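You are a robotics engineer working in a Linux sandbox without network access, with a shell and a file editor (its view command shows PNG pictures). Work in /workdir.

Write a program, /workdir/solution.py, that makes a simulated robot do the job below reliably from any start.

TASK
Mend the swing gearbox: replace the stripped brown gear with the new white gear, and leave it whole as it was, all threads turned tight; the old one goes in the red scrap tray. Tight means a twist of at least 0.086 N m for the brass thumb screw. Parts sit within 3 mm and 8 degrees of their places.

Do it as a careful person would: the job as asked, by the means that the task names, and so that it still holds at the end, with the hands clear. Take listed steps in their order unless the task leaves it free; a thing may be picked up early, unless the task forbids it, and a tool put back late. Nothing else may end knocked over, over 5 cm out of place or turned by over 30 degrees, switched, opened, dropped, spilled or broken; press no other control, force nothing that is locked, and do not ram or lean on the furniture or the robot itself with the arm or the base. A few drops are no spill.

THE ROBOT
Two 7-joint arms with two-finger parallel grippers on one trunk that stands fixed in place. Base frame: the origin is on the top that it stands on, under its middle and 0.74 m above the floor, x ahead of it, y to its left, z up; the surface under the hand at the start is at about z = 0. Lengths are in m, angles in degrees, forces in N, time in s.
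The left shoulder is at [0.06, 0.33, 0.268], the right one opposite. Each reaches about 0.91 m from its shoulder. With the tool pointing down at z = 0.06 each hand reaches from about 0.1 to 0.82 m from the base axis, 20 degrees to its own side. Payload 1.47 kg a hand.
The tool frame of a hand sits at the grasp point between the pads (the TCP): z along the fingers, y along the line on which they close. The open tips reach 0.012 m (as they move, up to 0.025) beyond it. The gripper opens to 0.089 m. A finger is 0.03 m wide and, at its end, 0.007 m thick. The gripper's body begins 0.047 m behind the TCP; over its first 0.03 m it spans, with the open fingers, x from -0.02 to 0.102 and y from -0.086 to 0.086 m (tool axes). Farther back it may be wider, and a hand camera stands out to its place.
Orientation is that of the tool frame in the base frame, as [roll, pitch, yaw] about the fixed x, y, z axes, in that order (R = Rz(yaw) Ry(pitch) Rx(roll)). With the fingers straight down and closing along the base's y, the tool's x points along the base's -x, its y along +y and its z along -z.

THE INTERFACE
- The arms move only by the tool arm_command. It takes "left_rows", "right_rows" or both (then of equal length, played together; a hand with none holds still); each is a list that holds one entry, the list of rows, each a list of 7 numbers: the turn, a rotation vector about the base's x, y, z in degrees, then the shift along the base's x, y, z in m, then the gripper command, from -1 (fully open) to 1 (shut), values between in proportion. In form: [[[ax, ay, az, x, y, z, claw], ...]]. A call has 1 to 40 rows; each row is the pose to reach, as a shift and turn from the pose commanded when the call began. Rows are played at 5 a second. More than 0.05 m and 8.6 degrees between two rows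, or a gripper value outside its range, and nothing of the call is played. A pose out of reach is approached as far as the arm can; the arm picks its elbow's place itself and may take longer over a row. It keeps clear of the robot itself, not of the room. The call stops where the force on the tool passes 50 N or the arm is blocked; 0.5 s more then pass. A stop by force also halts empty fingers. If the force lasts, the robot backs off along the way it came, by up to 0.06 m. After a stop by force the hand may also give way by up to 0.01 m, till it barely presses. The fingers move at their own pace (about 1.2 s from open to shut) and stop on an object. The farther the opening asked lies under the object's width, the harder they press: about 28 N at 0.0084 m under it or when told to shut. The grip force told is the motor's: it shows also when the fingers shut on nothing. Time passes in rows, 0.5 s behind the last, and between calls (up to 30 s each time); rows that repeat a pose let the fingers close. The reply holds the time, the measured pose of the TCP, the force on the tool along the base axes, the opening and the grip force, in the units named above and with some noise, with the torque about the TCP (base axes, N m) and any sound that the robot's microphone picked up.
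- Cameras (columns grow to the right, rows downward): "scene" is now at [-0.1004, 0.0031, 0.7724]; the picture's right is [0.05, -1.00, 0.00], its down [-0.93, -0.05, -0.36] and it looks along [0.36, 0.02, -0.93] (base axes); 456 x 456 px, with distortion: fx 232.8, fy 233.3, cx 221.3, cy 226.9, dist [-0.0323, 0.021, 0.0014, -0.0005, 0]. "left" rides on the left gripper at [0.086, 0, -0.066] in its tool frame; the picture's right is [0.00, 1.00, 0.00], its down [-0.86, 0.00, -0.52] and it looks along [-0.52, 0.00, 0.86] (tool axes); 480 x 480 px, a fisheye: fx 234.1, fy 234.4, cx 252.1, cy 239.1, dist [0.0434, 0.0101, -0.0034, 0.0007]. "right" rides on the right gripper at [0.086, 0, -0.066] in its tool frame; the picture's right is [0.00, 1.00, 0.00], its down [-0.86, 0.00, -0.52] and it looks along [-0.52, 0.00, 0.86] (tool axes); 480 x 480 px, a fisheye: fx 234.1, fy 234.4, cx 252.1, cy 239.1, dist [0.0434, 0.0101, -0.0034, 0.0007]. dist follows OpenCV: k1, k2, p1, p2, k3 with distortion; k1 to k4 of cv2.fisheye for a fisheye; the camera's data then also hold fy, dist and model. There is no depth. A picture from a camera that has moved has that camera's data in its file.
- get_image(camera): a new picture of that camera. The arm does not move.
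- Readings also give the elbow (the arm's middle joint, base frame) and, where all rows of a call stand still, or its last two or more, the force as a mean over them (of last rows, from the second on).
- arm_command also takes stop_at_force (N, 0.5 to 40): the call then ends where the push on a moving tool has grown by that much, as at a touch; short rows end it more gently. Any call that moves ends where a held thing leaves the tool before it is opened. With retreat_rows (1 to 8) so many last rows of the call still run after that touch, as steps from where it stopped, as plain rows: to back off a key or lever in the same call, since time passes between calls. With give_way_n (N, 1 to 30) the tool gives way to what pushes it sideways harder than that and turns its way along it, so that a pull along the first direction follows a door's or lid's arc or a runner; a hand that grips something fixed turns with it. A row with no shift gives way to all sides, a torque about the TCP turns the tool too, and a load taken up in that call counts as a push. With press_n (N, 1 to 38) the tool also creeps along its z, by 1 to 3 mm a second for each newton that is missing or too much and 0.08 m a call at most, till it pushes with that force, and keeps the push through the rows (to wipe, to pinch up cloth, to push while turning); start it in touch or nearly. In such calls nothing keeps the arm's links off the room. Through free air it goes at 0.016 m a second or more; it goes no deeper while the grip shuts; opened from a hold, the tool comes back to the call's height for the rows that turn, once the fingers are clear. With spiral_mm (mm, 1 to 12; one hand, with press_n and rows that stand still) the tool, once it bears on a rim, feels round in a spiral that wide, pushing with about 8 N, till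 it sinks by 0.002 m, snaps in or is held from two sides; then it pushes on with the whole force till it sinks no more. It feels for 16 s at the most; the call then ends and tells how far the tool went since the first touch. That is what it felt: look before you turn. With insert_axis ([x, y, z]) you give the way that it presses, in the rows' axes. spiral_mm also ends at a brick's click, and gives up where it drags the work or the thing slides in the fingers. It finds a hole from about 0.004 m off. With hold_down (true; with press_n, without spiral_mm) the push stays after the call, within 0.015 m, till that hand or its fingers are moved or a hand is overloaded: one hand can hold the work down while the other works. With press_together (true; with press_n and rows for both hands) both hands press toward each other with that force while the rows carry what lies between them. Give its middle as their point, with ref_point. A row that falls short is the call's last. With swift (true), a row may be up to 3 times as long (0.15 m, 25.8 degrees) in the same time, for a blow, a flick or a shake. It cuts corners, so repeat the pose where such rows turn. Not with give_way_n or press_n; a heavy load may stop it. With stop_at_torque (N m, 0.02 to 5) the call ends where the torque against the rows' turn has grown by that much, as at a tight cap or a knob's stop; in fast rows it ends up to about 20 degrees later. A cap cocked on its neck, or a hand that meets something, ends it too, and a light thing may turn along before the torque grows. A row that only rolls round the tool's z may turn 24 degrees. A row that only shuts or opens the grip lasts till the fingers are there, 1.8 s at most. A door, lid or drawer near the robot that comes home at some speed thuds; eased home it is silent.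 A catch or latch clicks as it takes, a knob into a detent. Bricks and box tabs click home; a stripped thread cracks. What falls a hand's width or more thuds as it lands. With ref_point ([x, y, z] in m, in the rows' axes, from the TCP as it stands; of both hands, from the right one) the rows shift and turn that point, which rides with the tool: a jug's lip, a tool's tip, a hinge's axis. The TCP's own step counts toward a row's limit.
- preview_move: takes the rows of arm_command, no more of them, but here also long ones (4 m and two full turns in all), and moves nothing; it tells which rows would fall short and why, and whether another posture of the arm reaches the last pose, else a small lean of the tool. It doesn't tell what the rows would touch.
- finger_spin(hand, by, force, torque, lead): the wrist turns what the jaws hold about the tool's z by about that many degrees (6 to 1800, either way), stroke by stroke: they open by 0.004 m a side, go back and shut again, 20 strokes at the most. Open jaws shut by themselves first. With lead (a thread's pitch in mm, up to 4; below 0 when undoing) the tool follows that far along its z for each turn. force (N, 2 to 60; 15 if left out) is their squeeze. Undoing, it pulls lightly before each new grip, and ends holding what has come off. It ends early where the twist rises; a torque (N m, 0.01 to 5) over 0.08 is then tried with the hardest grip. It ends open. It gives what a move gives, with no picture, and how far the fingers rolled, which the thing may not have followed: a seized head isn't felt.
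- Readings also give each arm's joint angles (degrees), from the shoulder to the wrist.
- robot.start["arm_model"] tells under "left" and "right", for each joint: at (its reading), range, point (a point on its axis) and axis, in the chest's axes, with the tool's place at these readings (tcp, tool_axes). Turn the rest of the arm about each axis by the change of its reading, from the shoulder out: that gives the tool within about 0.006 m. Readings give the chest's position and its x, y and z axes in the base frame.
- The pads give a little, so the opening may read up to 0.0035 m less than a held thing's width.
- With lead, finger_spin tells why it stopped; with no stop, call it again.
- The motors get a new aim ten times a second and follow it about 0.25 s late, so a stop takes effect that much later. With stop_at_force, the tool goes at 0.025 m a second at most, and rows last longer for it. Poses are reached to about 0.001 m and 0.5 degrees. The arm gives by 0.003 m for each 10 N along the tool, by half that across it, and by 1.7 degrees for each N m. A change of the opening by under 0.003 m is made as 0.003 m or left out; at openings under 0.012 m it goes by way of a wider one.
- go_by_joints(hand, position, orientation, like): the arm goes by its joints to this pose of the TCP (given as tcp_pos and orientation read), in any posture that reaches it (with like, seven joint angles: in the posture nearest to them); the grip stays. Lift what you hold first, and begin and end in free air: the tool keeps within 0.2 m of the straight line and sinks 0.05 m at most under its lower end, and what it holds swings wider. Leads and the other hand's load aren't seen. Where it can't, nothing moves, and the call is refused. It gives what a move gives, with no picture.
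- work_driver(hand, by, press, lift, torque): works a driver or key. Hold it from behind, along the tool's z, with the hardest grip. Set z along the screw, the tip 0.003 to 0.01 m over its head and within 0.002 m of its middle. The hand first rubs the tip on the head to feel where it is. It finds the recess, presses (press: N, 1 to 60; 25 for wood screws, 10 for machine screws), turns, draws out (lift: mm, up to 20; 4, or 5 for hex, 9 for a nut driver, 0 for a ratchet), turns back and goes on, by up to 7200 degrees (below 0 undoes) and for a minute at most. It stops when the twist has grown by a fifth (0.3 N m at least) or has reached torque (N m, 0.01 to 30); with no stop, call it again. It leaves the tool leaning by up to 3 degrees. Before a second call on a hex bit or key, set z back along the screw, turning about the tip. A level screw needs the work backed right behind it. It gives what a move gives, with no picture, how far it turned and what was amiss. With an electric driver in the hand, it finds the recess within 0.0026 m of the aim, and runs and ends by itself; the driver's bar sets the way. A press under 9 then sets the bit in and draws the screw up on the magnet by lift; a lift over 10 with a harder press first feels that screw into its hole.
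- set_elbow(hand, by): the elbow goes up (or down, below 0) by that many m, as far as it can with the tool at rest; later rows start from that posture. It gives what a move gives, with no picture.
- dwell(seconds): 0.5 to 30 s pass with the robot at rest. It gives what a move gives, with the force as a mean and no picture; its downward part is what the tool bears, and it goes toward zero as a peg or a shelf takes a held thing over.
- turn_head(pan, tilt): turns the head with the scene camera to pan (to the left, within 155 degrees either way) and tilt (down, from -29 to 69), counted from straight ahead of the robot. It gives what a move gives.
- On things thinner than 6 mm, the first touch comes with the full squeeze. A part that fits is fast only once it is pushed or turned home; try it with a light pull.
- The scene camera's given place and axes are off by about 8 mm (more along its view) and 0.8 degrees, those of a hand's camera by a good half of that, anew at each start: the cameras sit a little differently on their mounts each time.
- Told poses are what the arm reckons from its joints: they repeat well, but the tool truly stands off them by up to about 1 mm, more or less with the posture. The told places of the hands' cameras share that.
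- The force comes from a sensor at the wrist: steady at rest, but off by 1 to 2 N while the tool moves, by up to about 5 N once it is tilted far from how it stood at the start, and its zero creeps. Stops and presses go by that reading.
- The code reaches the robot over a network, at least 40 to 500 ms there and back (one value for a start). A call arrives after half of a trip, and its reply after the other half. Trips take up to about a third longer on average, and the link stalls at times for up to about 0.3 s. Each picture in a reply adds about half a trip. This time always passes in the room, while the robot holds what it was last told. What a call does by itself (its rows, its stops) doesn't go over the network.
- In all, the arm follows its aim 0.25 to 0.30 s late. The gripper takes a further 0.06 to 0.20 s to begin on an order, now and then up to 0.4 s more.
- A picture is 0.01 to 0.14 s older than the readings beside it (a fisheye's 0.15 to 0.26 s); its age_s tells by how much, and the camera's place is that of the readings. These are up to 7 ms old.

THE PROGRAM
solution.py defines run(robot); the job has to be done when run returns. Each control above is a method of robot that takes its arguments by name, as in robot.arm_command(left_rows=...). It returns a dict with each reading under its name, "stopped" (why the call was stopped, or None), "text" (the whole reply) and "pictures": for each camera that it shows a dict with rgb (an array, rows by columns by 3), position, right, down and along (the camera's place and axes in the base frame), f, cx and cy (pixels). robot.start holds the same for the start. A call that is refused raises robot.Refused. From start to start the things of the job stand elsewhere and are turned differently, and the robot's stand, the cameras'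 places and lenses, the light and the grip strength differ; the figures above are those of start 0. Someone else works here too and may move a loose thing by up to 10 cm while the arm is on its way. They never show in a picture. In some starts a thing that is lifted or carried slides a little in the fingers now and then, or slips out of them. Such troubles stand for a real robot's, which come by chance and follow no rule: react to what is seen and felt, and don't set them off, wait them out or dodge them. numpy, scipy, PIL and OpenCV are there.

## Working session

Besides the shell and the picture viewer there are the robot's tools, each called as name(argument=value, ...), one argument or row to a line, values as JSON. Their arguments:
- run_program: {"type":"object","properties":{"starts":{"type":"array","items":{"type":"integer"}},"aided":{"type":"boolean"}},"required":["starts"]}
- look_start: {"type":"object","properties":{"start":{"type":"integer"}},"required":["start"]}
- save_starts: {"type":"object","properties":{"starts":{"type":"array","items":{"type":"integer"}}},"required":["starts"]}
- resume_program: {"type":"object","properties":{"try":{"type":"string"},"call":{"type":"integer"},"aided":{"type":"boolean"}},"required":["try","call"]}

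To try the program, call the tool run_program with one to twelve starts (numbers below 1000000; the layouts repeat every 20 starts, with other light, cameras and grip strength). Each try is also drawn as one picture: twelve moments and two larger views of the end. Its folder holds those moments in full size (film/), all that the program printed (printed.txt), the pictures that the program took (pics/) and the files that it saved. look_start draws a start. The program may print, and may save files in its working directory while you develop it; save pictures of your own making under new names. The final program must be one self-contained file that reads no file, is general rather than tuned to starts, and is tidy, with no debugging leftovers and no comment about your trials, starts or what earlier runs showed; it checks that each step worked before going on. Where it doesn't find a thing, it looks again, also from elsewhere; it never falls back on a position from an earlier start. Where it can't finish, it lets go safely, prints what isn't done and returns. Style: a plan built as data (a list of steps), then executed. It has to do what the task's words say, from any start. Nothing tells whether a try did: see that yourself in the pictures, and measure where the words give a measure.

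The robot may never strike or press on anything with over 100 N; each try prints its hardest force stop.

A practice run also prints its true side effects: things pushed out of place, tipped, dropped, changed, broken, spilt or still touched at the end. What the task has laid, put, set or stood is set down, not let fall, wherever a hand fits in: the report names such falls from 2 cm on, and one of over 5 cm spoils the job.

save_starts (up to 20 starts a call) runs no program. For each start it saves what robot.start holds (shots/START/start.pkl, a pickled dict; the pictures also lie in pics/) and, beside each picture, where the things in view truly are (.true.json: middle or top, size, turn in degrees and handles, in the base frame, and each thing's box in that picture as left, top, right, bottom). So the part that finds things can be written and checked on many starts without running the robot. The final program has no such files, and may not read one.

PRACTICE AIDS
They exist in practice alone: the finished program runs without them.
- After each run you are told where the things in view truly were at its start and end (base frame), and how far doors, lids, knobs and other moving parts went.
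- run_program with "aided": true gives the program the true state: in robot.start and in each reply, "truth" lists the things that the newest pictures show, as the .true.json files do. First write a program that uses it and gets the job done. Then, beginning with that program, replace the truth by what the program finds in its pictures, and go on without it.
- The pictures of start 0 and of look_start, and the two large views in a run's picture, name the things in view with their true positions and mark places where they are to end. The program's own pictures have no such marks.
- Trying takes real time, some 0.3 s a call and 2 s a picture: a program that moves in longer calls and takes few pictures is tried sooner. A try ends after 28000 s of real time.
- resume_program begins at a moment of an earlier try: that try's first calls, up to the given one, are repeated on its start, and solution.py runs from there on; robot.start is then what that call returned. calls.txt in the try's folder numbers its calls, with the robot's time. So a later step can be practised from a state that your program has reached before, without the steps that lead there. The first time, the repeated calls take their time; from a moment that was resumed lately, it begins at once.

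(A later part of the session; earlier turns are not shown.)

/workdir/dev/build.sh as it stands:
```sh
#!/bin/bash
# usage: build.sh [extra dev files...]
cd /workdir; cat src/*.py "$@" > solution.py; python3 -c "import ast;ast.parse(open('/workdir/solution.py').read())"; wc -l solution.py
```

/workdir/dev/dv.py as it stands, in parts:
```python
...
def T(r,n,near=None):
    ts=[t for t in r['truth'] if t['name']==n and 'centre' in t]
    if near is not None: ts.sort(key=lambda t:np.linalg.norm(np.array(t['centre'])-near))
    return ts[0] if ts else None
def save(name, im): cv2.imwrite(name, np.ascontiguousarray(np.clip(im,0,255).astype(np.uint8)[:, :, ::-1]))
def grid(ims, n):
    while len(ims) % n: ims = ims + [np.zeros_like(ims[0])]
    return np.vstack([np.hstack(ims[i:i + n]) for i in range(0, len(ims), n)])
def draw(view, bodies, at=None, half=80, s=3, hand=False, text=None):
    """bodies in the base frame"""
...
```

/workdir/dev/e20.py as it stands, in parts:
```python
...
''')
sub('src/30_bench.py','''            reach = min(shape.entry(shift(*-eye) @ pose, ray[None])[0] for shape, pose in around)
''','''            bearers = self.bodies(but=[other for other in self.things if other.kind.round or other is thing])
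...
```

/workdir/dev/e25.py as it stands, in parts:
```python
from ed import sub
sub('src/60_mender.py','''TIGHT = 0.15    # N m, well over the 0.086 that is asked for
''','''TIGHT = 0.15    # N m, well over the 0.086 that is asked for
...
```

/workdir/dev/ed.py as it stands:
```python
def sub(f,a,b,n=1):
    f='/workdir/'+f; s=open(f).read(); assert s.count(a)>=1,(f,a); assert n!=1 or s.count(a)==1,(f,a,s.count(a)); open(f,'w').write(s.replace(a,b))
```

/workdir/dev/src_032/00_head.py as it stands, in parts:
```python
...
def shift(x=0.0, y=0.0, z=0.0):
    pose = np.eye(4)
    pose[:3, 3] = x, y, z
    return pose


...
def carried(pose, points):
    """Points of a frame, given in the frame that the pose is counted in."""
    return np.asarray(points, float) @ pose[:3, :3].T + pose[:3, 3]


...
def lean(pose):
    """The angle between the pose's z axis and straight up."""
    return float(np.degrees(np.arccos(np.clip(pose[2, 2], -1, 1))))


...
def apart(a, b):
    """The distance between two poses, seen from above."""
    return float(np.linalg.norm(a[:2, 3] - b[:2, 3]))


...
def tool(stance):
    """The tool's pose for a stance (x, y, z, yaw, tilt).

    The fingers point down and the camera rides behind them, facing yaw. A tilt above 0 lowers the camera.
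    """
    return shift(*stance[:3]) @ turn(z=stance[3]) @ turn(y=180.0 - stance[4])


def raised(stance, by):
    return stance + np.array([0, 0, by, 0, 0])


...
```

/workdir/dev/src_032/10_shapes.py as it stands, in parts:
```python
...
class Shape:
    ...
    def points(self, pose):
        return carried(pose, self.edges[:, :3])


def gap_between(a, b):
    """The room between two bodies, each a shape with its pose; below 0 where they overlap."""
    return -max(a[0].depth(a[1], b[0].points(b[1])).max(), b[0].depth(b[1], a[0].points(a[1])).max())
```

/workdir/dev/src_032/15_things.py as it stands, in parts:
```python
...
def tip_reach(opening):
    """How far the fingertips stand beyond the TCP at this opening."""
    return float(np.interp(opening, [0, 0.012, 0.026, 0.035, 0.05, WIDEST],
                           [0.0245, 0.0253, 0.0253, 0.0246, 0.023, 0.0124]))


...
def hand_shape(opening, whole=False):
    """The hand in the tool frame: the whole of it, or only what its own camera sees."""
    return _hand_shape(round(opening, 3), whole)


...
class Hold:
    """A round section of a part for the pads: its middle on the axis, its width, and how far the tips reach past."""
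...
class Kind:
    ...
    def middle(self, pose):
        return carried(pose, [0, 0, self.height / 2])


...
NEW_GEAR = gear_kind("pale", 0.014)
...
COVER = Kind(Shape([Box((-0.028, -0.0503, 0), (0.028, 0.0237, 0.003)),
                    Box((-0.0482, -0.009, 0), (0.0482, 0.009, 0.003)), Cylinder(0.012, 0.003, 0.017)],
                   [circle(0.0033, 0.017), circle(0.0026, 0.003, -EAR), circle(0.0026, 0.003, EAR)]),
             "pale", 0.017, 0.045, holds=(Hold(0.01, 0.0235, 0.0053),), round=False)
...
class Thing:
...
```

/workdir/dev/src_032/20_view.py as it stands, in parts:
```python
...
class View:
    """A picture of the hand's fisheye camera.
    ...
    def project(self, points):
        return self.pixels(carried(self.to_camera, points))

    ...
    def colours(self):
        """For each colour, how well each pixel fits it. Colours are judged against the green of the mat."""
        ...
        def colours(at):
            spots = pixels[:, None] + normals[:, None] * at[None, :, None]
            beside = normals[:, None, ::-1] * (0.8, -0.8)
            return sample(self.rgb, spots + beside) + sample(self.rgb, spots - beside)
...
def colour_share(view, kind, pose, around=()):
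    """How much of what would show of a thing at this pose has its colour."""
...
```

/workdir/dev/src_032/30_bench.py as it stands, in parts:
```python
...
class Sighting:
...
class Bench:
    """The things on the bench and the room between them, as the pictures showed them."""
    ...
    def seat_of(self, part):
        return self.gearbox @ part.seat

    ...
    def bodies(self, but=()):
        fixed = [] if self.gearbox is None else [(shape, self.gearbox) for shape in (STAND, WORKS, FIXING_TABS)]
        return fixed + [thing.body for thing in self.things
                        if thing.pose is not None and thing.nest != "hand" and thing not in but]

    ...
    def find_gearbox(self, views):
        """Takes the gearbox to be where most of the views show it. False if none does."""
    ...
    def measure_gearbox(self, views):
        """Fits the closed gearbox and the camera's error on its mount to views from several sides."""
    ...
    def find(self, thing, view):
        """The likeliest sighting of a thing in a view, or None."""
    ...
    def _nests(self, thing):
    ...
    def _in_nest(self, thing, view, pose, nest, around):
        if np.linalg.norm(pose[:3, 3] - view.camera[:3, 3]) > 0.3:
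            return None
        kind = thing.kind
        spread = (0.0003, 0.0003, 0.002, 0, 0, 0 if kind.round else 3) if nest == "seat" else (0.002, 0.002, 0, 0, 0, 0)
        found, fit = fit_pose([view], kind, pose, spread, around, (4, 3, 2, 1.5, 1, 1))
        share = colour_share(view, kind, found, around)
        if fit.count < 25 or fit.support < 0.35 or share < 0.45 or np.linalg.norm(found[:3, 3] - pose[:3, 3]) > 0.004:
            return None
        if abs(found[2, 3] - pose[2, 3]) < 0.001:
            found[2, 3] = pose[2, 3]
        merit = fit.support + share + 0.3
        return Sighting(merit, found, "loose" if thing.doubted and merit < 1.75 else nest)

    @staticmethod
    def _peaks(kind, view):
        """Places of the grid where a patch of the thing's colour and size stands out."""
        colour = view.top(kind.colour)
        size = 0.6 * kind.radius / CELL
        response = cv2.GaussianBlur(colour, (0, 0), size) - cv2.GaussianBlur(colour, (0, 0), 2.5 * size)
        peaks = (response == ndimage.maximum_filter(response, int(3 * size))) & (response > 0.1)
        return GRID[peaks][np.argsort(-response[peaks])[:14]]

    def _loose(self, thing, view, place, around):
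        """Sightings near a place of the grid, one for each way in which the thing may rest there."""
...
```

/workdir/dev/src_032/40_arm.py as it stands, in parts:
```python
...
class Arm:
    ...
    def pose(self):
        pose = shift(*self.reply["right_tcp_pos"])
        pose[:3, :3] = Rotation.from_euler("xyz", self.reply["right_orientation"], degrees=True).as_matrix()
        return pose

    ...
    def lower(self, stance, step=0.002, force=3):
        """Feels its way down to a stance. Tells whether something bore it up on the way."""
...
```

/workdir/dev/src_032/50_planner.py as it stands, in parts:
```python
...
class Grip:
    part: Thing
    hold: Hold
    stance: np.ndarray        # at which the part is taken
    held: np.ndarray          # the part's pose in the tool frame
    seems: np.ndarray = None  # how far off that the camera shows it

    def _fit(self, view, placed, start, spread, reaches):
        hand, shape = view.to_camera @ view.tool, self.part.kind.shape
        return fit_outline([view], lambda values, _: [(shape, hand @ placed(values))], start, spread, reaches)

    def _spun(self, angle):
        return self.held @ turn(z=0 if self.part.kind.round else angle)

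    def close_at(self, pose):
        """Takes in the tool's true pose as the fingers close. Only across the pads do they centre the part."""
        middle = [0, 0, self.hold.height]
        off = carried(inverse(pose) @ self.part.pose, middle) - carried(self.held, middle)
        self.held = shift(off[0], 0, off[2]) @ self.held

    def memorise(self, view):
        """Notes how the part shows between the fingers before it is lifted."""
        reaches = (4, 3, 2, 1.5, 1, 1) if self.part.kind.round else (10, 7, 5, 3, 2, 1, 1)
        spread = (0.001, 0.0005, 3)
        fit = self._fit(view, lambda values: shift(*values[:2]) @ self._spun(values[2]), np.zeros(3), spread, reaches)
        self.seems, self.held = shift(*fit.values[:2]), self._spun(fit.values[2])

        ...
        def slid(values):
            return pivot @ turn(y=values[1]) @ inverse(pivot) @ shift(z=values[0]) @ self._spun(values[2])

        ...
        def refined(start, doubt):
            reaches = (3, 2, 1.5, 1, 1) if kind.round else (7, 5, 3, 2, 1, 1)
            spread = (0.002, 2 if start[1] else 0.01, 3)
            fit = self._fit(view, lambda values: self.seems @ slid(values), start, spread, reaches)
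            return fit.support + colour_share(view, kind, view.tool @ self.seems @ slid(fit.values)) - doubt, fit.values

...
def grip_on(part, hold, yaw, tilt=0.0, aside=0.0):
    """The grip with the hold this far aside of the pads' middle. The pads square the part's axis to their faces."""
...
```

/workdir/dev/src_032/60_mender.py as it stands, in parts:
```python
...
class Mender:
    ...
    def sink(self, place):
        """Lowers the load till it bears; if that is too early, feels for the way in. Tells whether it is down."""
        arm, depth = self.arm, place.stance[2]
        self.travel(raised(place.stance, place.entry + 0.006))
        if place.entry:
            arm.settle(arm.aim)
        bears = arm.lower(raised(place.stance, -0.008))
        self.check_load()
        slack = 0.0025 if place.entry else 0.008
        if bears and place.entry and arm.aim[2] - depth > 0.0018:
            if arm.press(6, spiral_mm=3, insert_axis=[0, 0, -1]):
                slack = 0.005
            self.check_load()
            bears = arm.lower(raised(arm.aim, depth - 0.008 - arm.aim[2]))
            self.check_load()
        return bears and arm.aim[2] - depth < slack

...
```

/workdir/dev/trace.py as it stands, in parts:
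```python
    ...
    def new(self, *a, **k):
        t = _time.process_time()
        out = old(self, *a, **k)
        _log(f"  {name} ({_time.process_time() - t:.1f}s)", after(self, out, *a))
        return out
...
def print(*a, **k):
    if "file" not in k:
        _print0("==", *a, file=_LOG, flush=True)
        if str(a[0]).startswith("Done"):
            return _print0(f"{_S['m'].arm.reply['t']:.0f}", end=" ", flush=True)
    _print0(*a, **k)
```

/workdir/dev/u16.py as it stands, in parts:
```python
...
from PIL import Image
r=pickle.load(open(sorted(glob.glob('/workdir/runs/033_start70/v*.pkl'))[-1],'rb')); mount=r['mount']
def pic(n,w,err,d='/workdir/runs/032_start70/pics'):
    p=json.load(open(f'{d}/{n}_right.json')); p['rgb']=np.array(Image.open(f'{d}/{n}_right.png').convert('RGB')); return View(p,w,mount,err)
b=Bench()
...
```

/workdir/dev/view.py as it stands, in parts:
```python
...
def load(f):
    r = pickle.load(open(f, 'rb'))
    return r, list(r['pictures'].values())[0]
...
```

```bash
cd /workdir/dev && cat > u17.py <<'E'
from u16 import *
import dv
w=0.014
part=b.new_gear; part.pose=shift(0.4621,0.0114,0); part.nest='loose'
g=grip_on(part,NEW_GEAR.holds[0],-90.2)
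v=pic('266',w,err); g.close_at(v.tool); g.memorise(v)
ims=[]
for n in ('271','278','299'):
    v=pic(n,w,err)
    for s in (0,0.0095):
        fit=g._fit(v,lambda x:g.seems@shift(z=x[0])@g.held,[s],(0.002,),(3,2,1.5,1,1))
        p=v.tool@g.seems@shift(z=fit.values[0])@g.held
        print(n,s,np.round(fit.values*1000,1),round(fit.support,2),fit.count,round(colour_share(v,NEW_GEAR,p),2))
        ims.append(draw(v,[(NEW_GEAR.shape,p)],at=(v.tool@g.held)[:3,3],half=50,s=4,text=f'{n} {s}'))
    u,vv=v.project((v.tool@g.held)[:3,3])
    M=np.array([[4,0,4*(50-u)],[0,4,4*(50-vv)]],float)
    ims.append(cv2.warpAffine(np.dstack([v.colours['pale'],v.colours['mat'],v.colours['dark']]).astype(np.float32)*255,M,(400,400)))
save('/workdir/dev/m70c.png',grid(ims,3))
E
python3 u17.py
```

```text
271 0 [0.2] 0.35 69 0.79
271 0.0095 [9.6] 0.4 93 0.88
278 0 [-0.5] 0.41 69 0.77
278 0.0095 [9.3] 0.39 93 0.9
299 0 [-0.8] 0.37 69 0.78
299 0.0095 [8.6] 0.28 92 0.87
```

View /workdir/dev/m70c.png

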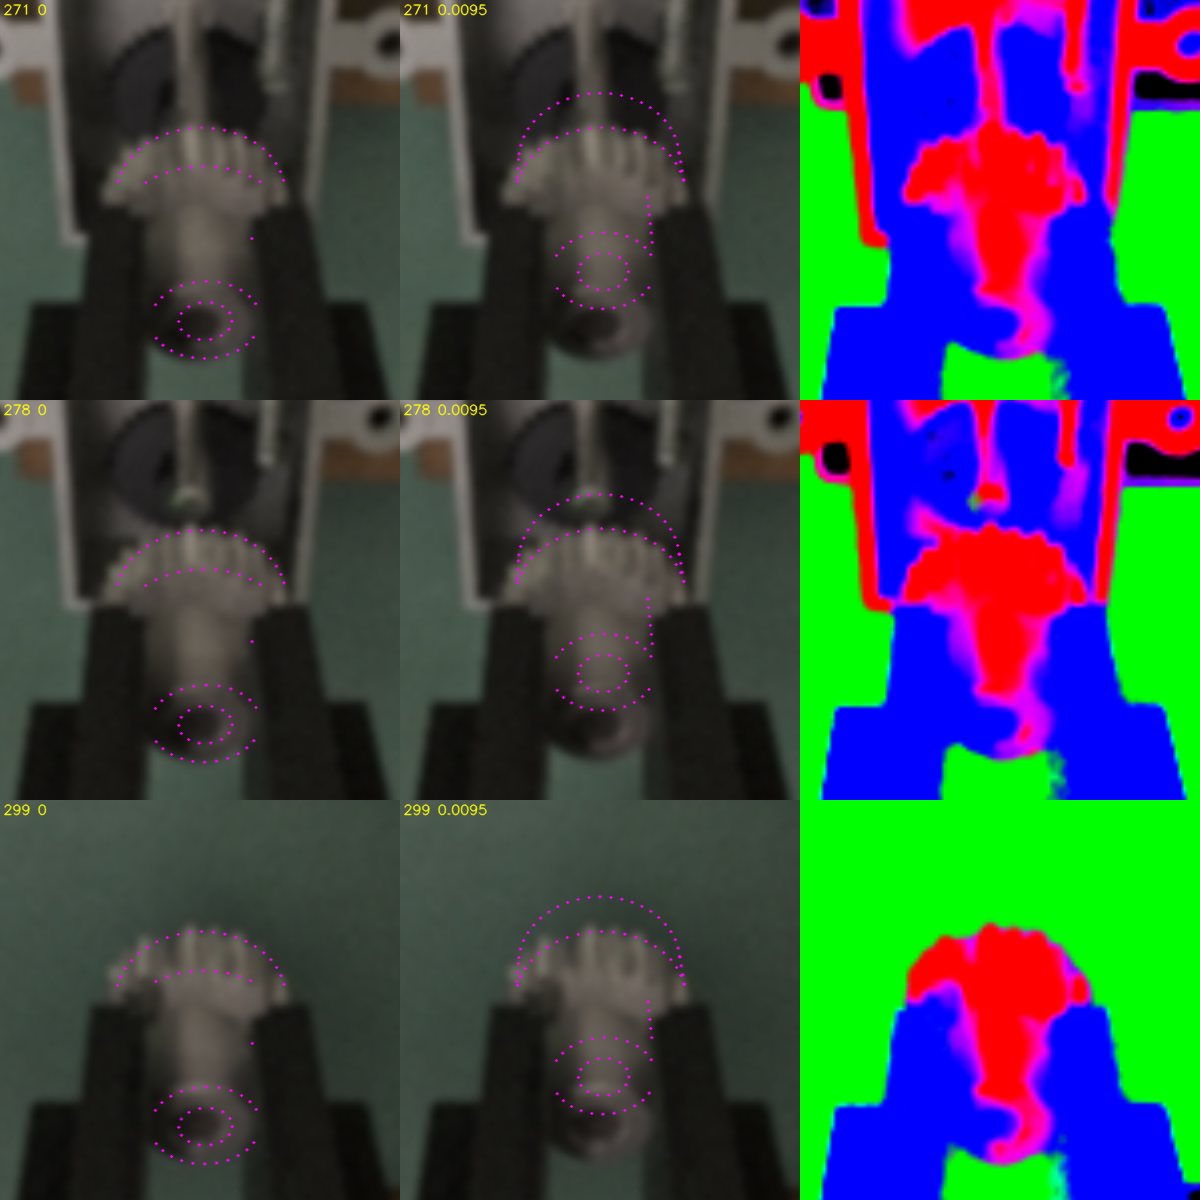

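```bash
cd /workdir/dev && cat ed.py; ls ../src; grep -n "def update" -A32 ../src/*.py | head -50; ls -d ../runs/*/ | sed 's/_start.*//' | sort | uniq -c | tail -16; for d in $(ls -d ../runs/*/ | sed 's/_start.*//' | sort -u | tail -16); do echo $d $(ls ${d}_start*/v*.pkl 2>/dev/null | wc -l); done; nproc
```

```text
def sub(f,a,b,n=1):
    f='/workdir/'+f; s=open(f).read(); assert s.count(a)>=1,(f,a); assert n!=1 or s.count(a)==1,(f,a,s.count(a)); open(f,'w').write(s.replace(a,b))
00_head.py
10_shapes.py
15_things.py
20_view.py
30_bench.py
40_arm.py
50_planner.py
60_mender.py
70_plan.py
../src/50_planner.py:47:    def update(self, view):
../src/50_planner.py-48-        """Sees whether the part has since slid, tipped or spun in the fingers."""
../src/50_planner.py-49-        kind, pivot = self.part.kind, shift(z=tip_reach(self.hold.width) - self.hold.depth)
../src/50_planner.py-50-
../src/50_planner.py-51-        def slid(values):
../src/50_planner.py-52-            return pivot @ turn(y=values[1]) @ inverse(pivot) @ shift(z=values[0]) @ self._spun(values[2])
../src/50_planner.py-53-
../src/50_planner.py-54-        def first_look(values):
../src/50_planner.py-55-            pose = view.to_camera @ view.tool @ self.seems @ slid(values)
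../src/50_planner.py-56-            outline = view.contour([(kind.shape, pose)])[0]
../src/50_planner.py-57-            if len(outline) < 20:
../src/50_planner.py-58-                return 0.0
../src/50_planner.py-59-            gap, weight = nearest_edges(view, *view.normals(outline, pose), 2)
../src/50_planner.py-60-            return float(np.mean(weight / (1 + (gap / 1.5) ** 2)))
../src/50_planner.py-61-
../src/50_planner.py-62-        def refined(start, doubt):
../src/50_planner.py-63-            reaches = (3, 2, 1.5, 1, 1) if kind.round else (7, 5, 3, 2, 1, 1)
../src/50_planner.py-64-            spread = (0.002, 2 if start[1] else 0.01, 3)
../src/50_planner.py-65-            fit = self._fit(view, lambda values: self.seems @ slid(values), start, spread, reaches)
../src/50_planner.py-66-            return fit.support + colour_share(view, kind, view.tool @ self.seems @ slid(fit.values)) - doubt, fit.values
../src/50_planner.py-67-
../src/50_planner.py-68-        fits = [refined(np.zeros(3), 0)]
../src/50_planner.py-69-        for pitches, doubt in (((0,), 0.1), ((-32, -24, -16, -8, 8, 16, 24, 32), 0.3)):
../src/50_planner.py-70-            starts = [(0.001 * slide, pitch, 0) for slide in range(-10, 16) for pitch in pitches]
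../src/50_planner.py-71-            fits += [refined(start, doubt) for start in sorted(starts, key=first_look)[-3:]]
../src/50_planner.py-72-        merit, values = max(fits, key=lambda fit: fit[0])
../src/50_planner.py-73-        if merit > 0.7:
../src/50_planner.py-74-            self.held = slid(values * (abs(values[0]) > 0.0006, 1, 1))
../src/50_planner.py-75-
../src/50_planner.py-76-
../src/50_planner.py-77-@dataclass
../src/50_planner.py-78-class Place:
../src/50_planner.py-79-    stance: np.ndarray    # at which the part is let go
     10 ../runs/018
      1 ../runs/019
     12 ../runs/020
      1 ../runs/021
      1 ../runs/022
      1 ../runs/023
      1 ../runs/024
      6 ../runs/025
     12 ../runs/026
     12 ../runs/027
      1 ../runs/028
      4 ../runs/029
      8 ../runs/030
     12 ../runs/031
     12 ../runs/032
      1 ../runs/033
../runs/018 644
../runs/019 0
../runs/020 963
../runs/021 0
../runs/022 0
../runs/023 0
../runs/024 0
../runs/025 0
../runs/026 950
../runs/027 0
../runs/028 0
../runs/029 336
../runs/030 689
../runs/031 822
../runs/032 0
../runs/033 63
2
```

```bash
cd /workdir && ls runs/032_start71/pics | grep right.png | tr '\n' ' '; echo; grep -c get_image runs/032_start71/calls.txt; python3 - <<'E'
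import json,glob
for f in sorted(glob.glob('runs/032_start71/pics/*_right.json'))[30:62]:
    d=json.load(open(f)); print(f[-14:], d['position'], d['along'])
E
```

```text
000_right.png 005_right.png 007_right.png 010_right.png 014_right.png 016_right.png 019_right.png 021_right.png 023_right.png 026_right.png 031_right.png 038_right.png 046_right.png 054_right.png 059_right.png 105_right.png 111_right.png 117_right.png 122_right.png 130_right.png 134_right.png 174_right.png 179_right.png 186_right.png 190_right.png 201_right.png 206_right.png 215_right.png 221_right.png 228_right.png 233_right.png 239_right.png 244_right.png 249_right.png 256_right.png 260_right.png 266_right.png 270_right.png 284_right.png 288_right.png 293_right.png 297_right.png 301_right.png 307_right.png 311_right.png 315_right.png 319_right.png 323_right.png 333_right.png 338_right.png 351_right.png 353_right.png 359_right.png 363_right.png 373_right.png 377_right.png 388_right.png 411_right.png 416_right.png 421_right.png 429_right.png 486_right.png 521_right.png 526_right.png 534_right.png 538_right.png 549_right.png 560_right.png 561_right.png 562_right.png 563_right.png 567_right.png 570_right.png 
72
233_right.json [0.325, 0.0654, 0.2136] [-0.0005, -0.5173, -0.8558]
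239_right.json [0.3247, 0.0656, 0.1643] [-0.004, -0.5175, -0.8556]
244_right.json [0.3038, 0.2718, 0.1961] [0.0007, -0.5164, -0.8563]
249_right.json [0.3038, 0.3209, 0.1269] [-0.003, -0.5174, -0.8558]
256_right.json [0.3043, 0.3198, 0.1627] [-0.0031, -0.5167, -0.8561]
260_right.json [0.1709, 0.0512, 0.158] [0.5175, 0.0052, -0.8557]
266_right.json [0.1718, 0.052, 0.1088] [0.5172, 0.0006, -0.8558]
270_right.json [0.3243, 0.0736, 0.2298] [-0.0013, -0.5143, -0.8576]
284_right.json [0.324, 0.0737, 0.215] [-0.0009, -0.5132, -0.8583]
288_right.json [0.1471, 0.1603, 0.1465] [0.0018, -0.5169, -0.8561]
293_right.json [0.3304, 0.0657, 0.2185] [-0.0351, -0.5145, -0.8567]
297_right.json [0.1459, 0.1601, 0.1459] [0.0042, -0.5194, -0.8545]
301_right.json [0.3328, 0.0644, 0.2178] [-0.0516, -0.5141, -0.8562]
307_right.json [0.1473, 0.1097, 0.1957] [0.0003, -0.5178, -0.8555]
311_right.json [0.1477, 0.1606, 0.1445] [0.0003, -0.5187, -0.8549]
315_right.json [0.0599, 0.0752, 0.1451] [0.5178, -0.0049, -0.8555]
319_right.json [0.2337, 0.0739, 0.1455] [-0.5152, 0.0024, -0.857]
323_right.json [0.1464, 0.1605, 0.1462] [0.0067, -0.5203, -0.8539]
333_right.json [0.1469, 0.1601, 0.0964] [0.0015, -0.5179, -0.8554]
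338_right.json [0.3235, 0.065, 0.2167] [0.0022, -0.5173, -0.8558]
351_right.json [0.3252, 0.0658, 0.2182] [-0.0104, -0.5252, -0.8509]
353_right.json [0.3241, 0.0661, 0.2181] [-0.0034, -0.5235, -0.8521]
359_right.json [0.324, 0.0653, 0.2183] [-0.0023, -0.5157, -0.8568]
363_right.json [0.3697, -0.1921, 0.168] [0.0038, -0.521, -0.8536]
373_right.json [0.3692, -0.1934, 0.1184] [0.0018, -0.5141, -0.8577]
377_right.json [0.3642, 0.0655, 0.1978] [0.0008, -0.5154, -0.857]
388_right.json [0.364, 0.0647, 0.2306] [-0.0003, -0.5109, -0.8596]
411_right.json [0.3692, -0.1468, 0.1678] [0.0001, -0.5214, -0.8534]
416_right.json [0.3707, -0.1484, 0.1185] [-0.0013, -0.5136, -0.858]
421_right.json [0.2842, 0.0655, 0.1983] [-0.0005, -0.5157, -0.8568]
429_right.json [0.284, 0.0659, 0.229] [0.0024, -0.5221, -0.8529]
486_right.json [0.2845, 0.0659, 0.2272] [-0.0017, -0.5199, -0.8543]
```

```bash
cd /workdir/dev && cat > u18.py <<'E'
from dv import *
import json
from PIL import Image
mount=pickle.load(open(sorted(glob.glob('/workdir/runs/033_start70/v*.pkl'))[-1],'rb'))['mount']
def pic(n,w,err,d='/workdir/runs/032_start71/pics'):
    p=json.load(open(f'{d}/{n}_right.json')); p['rgb']=np.array(Image.open(f'{d}/{n}_right.png').convert('RGB')); return View(p,w,mount,err)
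b=Bench()
views=[pic(n,0.0889,np.eye(4)) for n in ('005','007','010')]
b.find_gearbox(views)
near=[pic(n,0.0889,np.eye(4)) for n in ('014','016','019','021','023','026')]
b.find_gearbox(near); err,sup=b.measure_gearbox(near)
for t in (b.knob,*b.screws,b.old_gear): t.pose=None
b.new_gear.pose=b.seat_of(b.new_gear); b.new_gear.nest='seat'
c=b.cover; c.pose=shift(0.147,0.074,0); c.nest='loose'
ims=[]
for n in ('288','293','297'):
    v=pic(n,0.033,err); around=b.bodies(but=[c])
    ns=[s for s in (b._in_nest(c,v,p,nest,around) for p,nest in b._nests(c)) if s]
    ls=[s for pl in b._peaks(c.kind,v) for s in b._loose(c,v,pl,around)]
    print(n,'seat',sorted(round(s.merit,2) for s in ns)[-3:],'loose',[(round(s.merit,2),np.round(s.pose[:3,3],3).tolist()) for s in ls])
    s=b.find(c,v); print('  ->',s and (s.nest,round(s.merit,2)))
    ims.append(draw(v,[(COVER.shape,x.pose) for x in ([max(ns,key=lambda s:s.merit)] if ns else [])+ls[:1]],at=None,half=240,s=1,text=n))
save('/workdir/dev/m71.png',grid(ims,3))
E
python3 u18.py
```

```text
288 seat [1.83, 1.83, 1.88] loose [(1.6, [0.147, 0.074, 0.0])]
  -> ('seat', np.float64(1.88))
293 seat [1.17, 1.17] loose [(1.59, [0.146, 0.074, 0.0]), (0.92, [0.147, 0.048, 0.0]), (0.65, [0.551, -0.173, 0.0])]
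  -> ('loose', np.float64(1.79))
297 seat [1.81, 1.84, 1.86] loose [(1.53, [0.147, 0.074, 0.0])]
  -> ('seat', np.float64(1.86))
```

View /workdir/dev/m71.png

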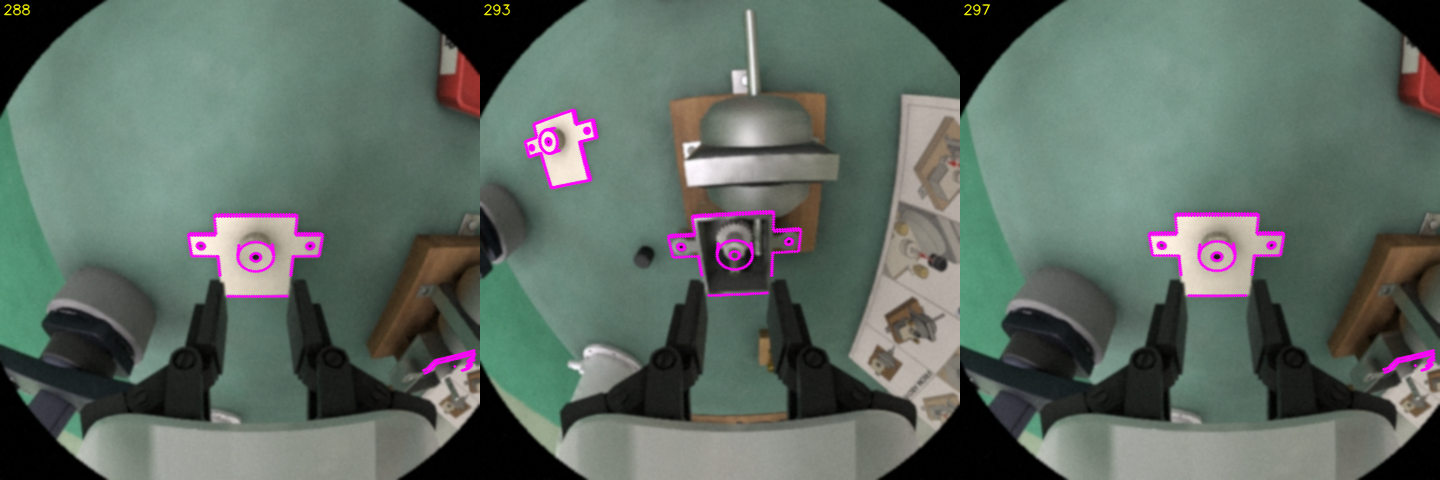

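```bash
cd /workdir && python3 - <<'E'
import json,glob
for s,a,b in ((63,33,58),(64,48,76)):
    print(s)
    for f in sorted(glob.glob(f'runs/032_start{s}/pics/*_right.json'))[a:b]:
        d=json.load(open(f)); print(' ',f[-14:-11], d['position'], [round(x,2) for x in d['along']])
E
```

```text
63
  261 [0.303, 0.2233, 0.1277] [-0.0, -0.52, -0.86]
  269 [0.3038, 0.2228, 0.1624] [-0.0, -0.52, -0.86]
  274 [0.503, -0.0477, 0.1692] [-0.38, -0.1, -0.92]
  286 [0.4321, -0.0322, 0.1967] [-0.0, -0.51, -0.86]
  290 [0.4822, 0.067, 0.18] [-0.0, -0.51, -0.86]
  294 [0.3954, -0.0188, 0.1487] [0.52, -0.0, -0.86]
  301 [0.4821, -0.1053, 0.1803] [-0.0, 0.52, -0.86]
  307 [0.4203, 0.0425, 0.1577] [0.36, -0.37, -0.86]
  315 [0.4207, 0.042, 0.1081] [0.36, -0.37, -0.86]
  319 [0.3237, -0.0332, 0.229] [0.0, -0.51, -0.86]
  331 [0.3234, -0.0334, 0.2146] [-0.01, -0.51, -0.86]
  335 [0.1588, 0.1487, 0.1465] [0.0, -0.51, -0.86]
  341 [0.1599, 0.1486, 0.0963] [-0.0, -0.51, -0.86]
  347 [0.3245, -0.0325, 0.2167] [-0.01, -0.52, -0.85]
  359 [0.3243, -0.0313, 0.2177] [-0.01, -0.52, -0.85]
  361 [0.324, -0.0331, 0.2184] [-0.0, -0.51, -0.86]
  365 [0.3701, -0.2454, 0.1681] [-0.01, -0.51, -0.86]
  372 [0.3699, -0.2463, 0.1185] [0.0, -0.51, -0.86]
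  376 [0.3634, -0.0338, 0.1978] [-0.0, -0.52, -0.86]
  387 [0.3634, -0.0323, 0.23] [0.0, -0.52, -0.86]
  410 [0.3709, -0.2907, 0.1681] [-0.01, -0.51, -0.86]
  416 [0.3702, -0.2903, 0.1178] [-0.0, -0.52, -0.86]
  421 [0.284, -0.032, 0.197] [-0.0, -0.52, -0.86]
  432 [0.2829, -0.0325, 0.2304] [0.0, -0.51, -0.86]
  488 [0.2842, -0.0324, 0.2285] [-0.01, -0.52, -0.86]
64
  336 [0.3073, 0.122, 0.1961] [-0.0, -0.52, -0.85]
  340 [0.3043, 0.173, 0.1269] [-0.0, -0.52, -0.85]
  348 [0.3041, 0.173, 0.1621] [-0.0, -0.52, -0.85]
  353 [0.2535, -0.1823, 0.1582] [-0.0, -0.52, -0.85]
  359 [0.2524, -0.1824, 0.1078] [0.0, -0.52, -0.85]
  363 [0.3249, -0.0839, 0.2284] [-0.0, -0.52, -0.85]
  376 [0.3244, -0.0855, 0.2148] [0.0, -0.51, -0.86]
  380 [0.1757, 0.0723, 0.1465] [-0.0, -0.52, -0.86]
  391 [0.1741, 0.0222, 0.1955] [-0.0, -0.52, -0.85]
  395 [0.1526, 0.0421, 0.1449] [-0.0, -0.52, -0.85]
  398 [0.2389, -0.0438, 0.1446] [-0.52, -0.0, -0.85]
  401 [0.0912, 0.0167, 0.145] [0.37, -0.36, -0.86]
  405 [0.1698, 0.0185, 0.1341] [-0.46, -0.43, -0.77]
  415 [0.1703, 0.0187, 0.084] [-0.46, -0.43, -0.77]
  420 [0.3895, -0.105, 0.2058] [-0.45, -0.45, -0.77]
  427 [0.2489, 0.055, 0.0902] [-0.55, -0.52, -0.65]
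  434 [0.2507, 0.0539, 0.1271] [-0.57, -0.5, -0.65]
  440 [0.1715, 0.0693, 0.1459] [0.0, -0.52, -0.85]
  449 [0.1712, 0.0695, 0.0962] [0.0, -0.52, -0.85]
  454 [0.3247, -0.0833, 0.2172] [-0.0, -0.52, -0.85]
  468 [0.3255, -0.0834, 0.2179] [-0.01, -0.52, -0.85]
  470 [0.3242, -0.0835, 0.2177] [-0.01, -0.52, -0.85]
  480 [0.3227, -0.0843, 0.2191] [0.0, -0.52, -0.86]
  484 [0.3691, -0.2973, 0.1684] [-0.0, -0.52, -0.86]
  491 [0.3682, -0.2982, 0.1181] [0.0, -0.52, -0.85]
  495 [0.3648, -0.0833, 0.1977] [-0.0, -0.52, -0.86]
  506 [0.3641, -0.0847, 0.2306] [0.0, -0.52, -0.86]
  524 [0.3701, -0.3427, 0.168] [-0.0, -0.52, -0.85]
```

```bash
cd /workdir && python3 -c "
from PIL import Image, ImageDraw
names=[(63,'274'),(63,'286'),(63,'290'),(64,'380'),(64,'391'),(64,'395')]
W=Image.new('RGB',(480*3,480*2))
for i,(s,n) in enumerate(names):
    im=Image.open(f'runs/032_start{s}/pics/{n}_right.png').convert('RGB')
    ImageDraw.Draw(im).text((5,5),f'{s} {n}',fill='yellow')
    W.paste(im,(480*(i%3),480*(i//3)))
W.save('dev/m63.png')
"
```

```text
(no output)
```

View /workdir/dev/m63.png

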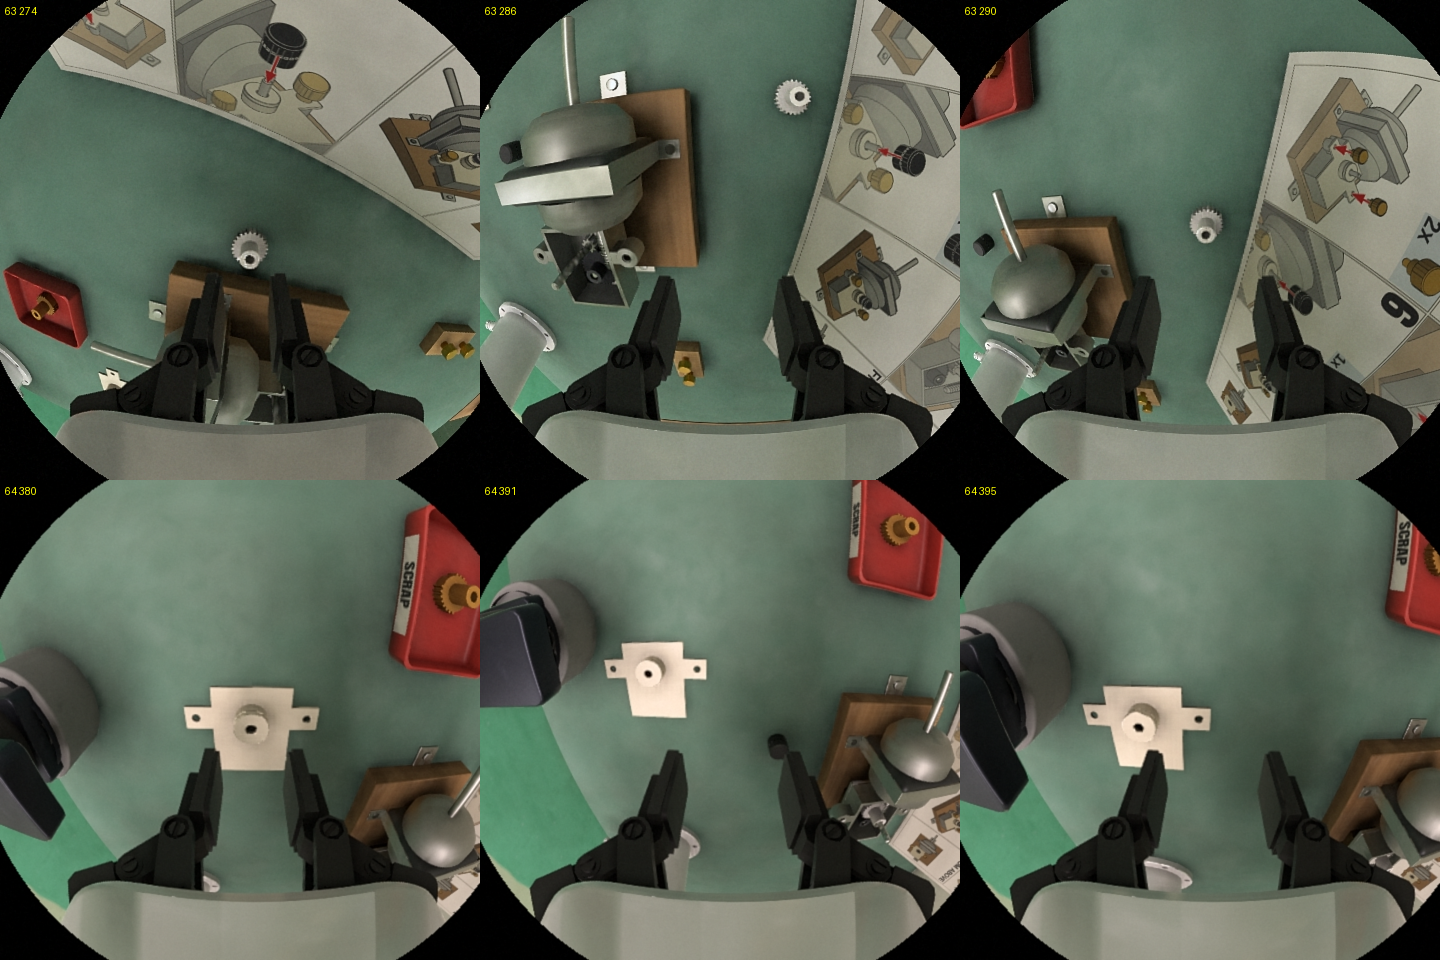

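```bash
cd /workdir/dev && python3 - <<'E'
from ed import sub
sub('src/50_planner.py','''    seems: np.ndarray = None  # how far off that the camera shows it
''','''    seems: np.ndarray = None  # how far off that the camera shows it
    slide: float = 0.0        # how far it was since seen to slide toward the fingertips
''')
sub('src/50_planner.py','''    def update(self, view):
''','''    def _can_be(self, held):
        """Whether the part would still lie between the pads at this pose, and clear of the fingers otherwise."""
        shape, fingers = self.part.kind.shape, hand_shape(self.hold.width + 0.002)
        return (shape.points(held)[:, 2].min() < tip_reach(self.hold.width) - 0.002
                and gap_between((fingers, np.eye(4)), (shape, held)) > -0.002)

    def update(self, view):
''')
sub('src/50_planner.py','''            fits += [refined(start, doubt) for start in sorted(starts, key=first_look)[-3:]]
        merit, values = max(fits, key=lambda fit: fit[0])
        if merit > 0.7:
            self.held = slid(values * (abs(values[0]) > 0.0006, 1, 1))
''','''            starts = sorted((start for start in starts if self._can_be(slid(start))), key=first_look)
            fits += [fit for fit in (refined(start, doubt) for start in starts[-3:]) if self._can_be(slid(fit[1]))]
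        merit, values = max(fits, key=lambda fit: fit[0])
        if merit > 0.7:
            values[0] *= abs(values[0]) > 0.0006
            self.held, self.slide = slid(values), self.slide + values[0]
''')
sub('src/60_mender.py','''        arm, depth = self.arm, place.stance[2]
''','''        arm, depth = self.arm, place.stance[2]
        deepest = depth - 0.008 - max(self.grip.slide, 0)
''')
sub('src/60_mender.py','''        bears = arm.lower(raised(place.stance, -0.008))
''','''        bears = arm.lower(raised(place.stance, deepest - depth))
''')
sub('src/60_mender.py','depth - 0.008 - arm.aim[2]','deepest - arm.aim[2]')
sub('src/30_bench.py','''        if np.linalg.norm(pose[:3, 3] - view.camera[:3, 3]) > 0.3:
            return None
''','''        """The sighting of a thing in one of its nests. A seat has to be seen from above, and a surprise clearly."""
        sight = view.camera[:3, 3] - pose[:3, 3]
        if np.linalg.norm(sight) > min(0.3, 2 * sight[2] if nest == "seat" else 0.3):
            return None
''')
sub('src/30_bench.py','''        return Sighting(merit, found, "loose" if thing.doubted and merit < 1.75 else nest)
''','''        surprise = thing.doubted or thing.pose is None or apart(thing.pose, pose) > 0.03
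        return Sighting(merit, found, "loose" if surprise and merit < 1.75 else nest)
''')
E
python3 u16.py; python3 u18.py
cat > u19.py <<'E'
import glob,pickle,sys,time,copy
import numpy as np
def load(d):
    ns={'__name__':'m'+d[-3:]}
    import types; m=types.ModuleType(ns['__name__']); sys.modules[m.__name__]=m
    exec(compile(''.join(open(f).read() for f in sorted(glob.glob(d+'/*.py'))),d,'exec'),m.__dict__); return m
old,new=load('/workdir/dev/src_032'),load('/workdir/src')
NAMES={'knob':'black swing knob','cover':'cream gearbox cover','brown gear':'stripped brown gear','white gear':'white gear','near screw':'brass thumb screw','far screw':'brass thumb screw'}
K={'knob':'KNOB','cover':'COVER','brown gear':'OLD_GEAR','white gear':'NEW_GEAR','near screw':'SCREW','far screw':'SCREW'}
n=0; E=[]; T=[0,0]
for f in sorted(sum((glob.glob(f'/workdir/runs/{r}_start*/v*.pkl') for r in sys.argv[1:]),[])):
    r=pickle.load(open(f,'rb'))
    if not r['held'] or r['held'][2] is None: continue
    name,held,seems=r['held']; res=[]
    for i,m in enumerate((old,new)):
        kind=getattr(m,K[name]); hold=min(kind.holds,key=lambda h:abs(h.width-r['right_grip_width']))
        if abs(hold.width-r['right_grip_width'])>0.003: hold=m.Hold(kind.height/2,r['right_grip_width'],0.004)
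        v=m.View(r['pictures']['right'],r['right_grip_width'],r['mount'],r['error'])
        g=m.Grip(m.Thing(name,kind),hold,None,held.copy(),seems); t=time.process_time(); g.update(v); T[i]+=time.process_time()-t
        p=v.tool@g.held; mid=kind.middle(p) if name!='cover' else m.carried(p,[0,-0.0133,0.0085])
        ts=[t for t in r.get('truth',[]) if t['name']==NAMES[name] and 'centre' in t]
        t=min(ts,key=lambda t:np.linalg.norm(t['centre']-mid)) if ts else None
        res.append((g.held,np.round((mid-t['centre'])*1000,1) if t else None,round(m.lean(p)),t and t['tilt']))
    n+=1
    moved=np.abs(res[1][0]-held).max()>0.02 or np.linalg.norm((res[1][0]-held)[:3,3])>0.002
    if np.abs(res[0][0]-res[1][0]).max()>0.0007 and np.linalg.norm((res[0][0]-res[1][0])[:3,3])>0.0005 or (res[1][1] is not None and 3<np.linalg.norm(res[1][1])<30):
        print(f[14:],name,'old',*res[0][1:3],'new',*res[1][1:],flush=True)
print(n,'views; s per update',np.round(np.array(T)/n,2))
E
(OMP_NUM_THREADS=1 timeout 560 python3 u19.py 031 033 029 > u19a.txt 2>&1 &) ; OMP_NUM_THREADS=1 timeout 540 python3 u19.py 030 > u19b.txt 2>&1; cat u19b.txt; sleep 5; cat u19a.txt
```

```text
[-3.57  1.24 -2.68] [-3.5   1.15 -2.36] 0.768292248249054
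[462.1  11.4   0. ] 0.0 1.8049220574524232
0.013 [0.6, 0.0, 42.1] [0.4, -0.1] ('271', 42.1, 0) ('278', 42.1, 0) ('299', 42.1, 0) ('308', 41.4, 0)
[462.1  11.4   0. ] 0.0 1.8049220574524232
0.0135 [0.6, 0.0, 42.1] [0.4, -0.1] ('271', 42.1, 0) ('278', 42.1, 0) ('299', 42.1, 0) ('308', 41.4, 0)
[462.1  11.4   0. ] 0.0 1.8049220574524232
0.014 [0.6, 0.0, 42.1] [0.4, 0.0] ('271', 42.1, 0) ('278', 42.1, 0) ('299', 41.2, 0) ('308', 41.2, 0)
[462.1  11.4   0. ] 0.0 1.8049220574524232
0.0146 [0.6, 0.0, 42.1] [0.4, -0.0] ('271', 42.1, 0) ('278', 42.1, 0) ('299', 41.2, 0) ('308', 41.2, 0)
288 seat [] loose [(1.6, [0.147, 0.074, 0.0])]
  -> ('loose', np.float64(1.8))
293 seat [1.17, 1.17] loose [(1.59, [0.146, 0.074, 0.0]), (0.92, [0.147, 0.048, 0.0]), (0.65, [0.551, -0.173, 0.0])]
  -> ('loose', np.float64(1.79))
297 seat [] loose [(1.53, [0.147, 0.074, 0.0])]
  -> ('loose', np.float64(1.73))
030_start47/v0424.pkl near screw old [ 4.8  0.8 -0.1] 53 new [ 4.8  0.8 -0.1] 53 63
030_start47/v0696.pkl knob old [0.9 3.8 0.5] 90 new [0.9 3.8 0.5] 90 91
030_start50/v0400.pkl far screw old [-4.4 -0.8 -0.7] 49 new [-4.4 -0.8 -0.7] 49 62
030_start59/v0643.pkl near screw old [ 3.  -0.1 -0.4] 64 new [ 3.  -0.1 -0.4] 64 68
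101 views; s per update [0.51 0.53]
```

```bash
cd /workdir/dev && sleep 45; cat u19a.txt; (OMP_NUM_THREADS=1 timeout 500 python3 u19.py 026 > u19c.txt 2>&1 &) ; OMP_NUM_THREADS=1 timeout 480 python3 u19.py 020 > u19d.txt 2>&1; sleep 20; cat u19c.txt u19d.txt
```

```text
124 views; s per update [0.56 0.57]
143 views; s per update [0.56 0.57]
```

```bash
cd /workdir && cat dev/u19c.txt; pgrep -f u19.py; dev/build.sh && awk 'length>120' solution.py; diff dev/clean_032.py solution.py; grep -c -E "_pickle|_log\(|truth" solution.py; cp solution.py dev/clean_034.py
```

```text
124 views; s per update [0.56 0.57]
1882 solution.py
800c800,802
<         if np.linalg.norm(pose[:3, 3] - view.camera[:3, 3]) > 0.3:
---
>         """The sighting of a thing in one of its nests. A seat has to be seen from above, and a surprise clearly."""
>         sight = view.camera[:3, 3] - pose[:3, 3]
>         if np.linalg.norm(sight) > min(0.3, 2 * sight[2] if nest == "seat" else 0.3):
811c813,814
<         return Sighting(merit, found, "loose" if thing.doubted and merit < 1.75 else nest)
---
>         surprise = thing.doubted or thing.pose is None or apart(thing.pose, pose) > 0.03
>         return Sighting(merit, found, "loose" if surprise and merit < 1.75 else nest)
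1100a1104
>     slide: float = 0.0        # how far it was since seen to slide toward the fingertips
1121a1126,1131
>     def _can_be(self, held):
>         """Whether the part would still lie between the pads at this pose, and clear of the fingers otherwise."""
>         shape, fingers = self.part.kind.shape, hand_shape(self.hold.width + 0.002)
>         return (shape.points(held)[:, 2].min() < tip_reach(self.hold.width) - 0.002
>                 and gap_between((fingers, np.eye(4)), (shape, held)) > -0.002)
> 
1146c1156,1157
<             fits += [refined(start, doubt) for start in sorted(starts, key=first_look)[-3:]]
---
>             starts = sorted((start for start in starts if self._can_be(slid(start))), key=first_look)
>             fits += [fit for fit in (refined(start, doubt) for start in starts[-3:]) if self._can_be(slid(fit[1]))]
1149c1160,1161
<             self.held = slid(values * (abs(values[0]) > 0.0006, 1, 1))
---
>             values[0] *= abs(values[0]) > 0.0006
>             self.held, self.slide = slid(values), self.slide + values[0]
1663a1676
>         deepest = depth - 0.008 - max(self.grip.slide, 0)
1667c1680
<         bears = arm.lower(raised(place.stance, -0.008))
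---
>         bears = arm.lower(raised(place.stance, deepest - depth))
1674c1687
<             bears = arm.lower(raised(arm.aim, depth - 0.008 - arm.aim[2]))
---
>             bears = arm.lower(raised(arm.aim, deepest - arm.aim[2]))
0
```

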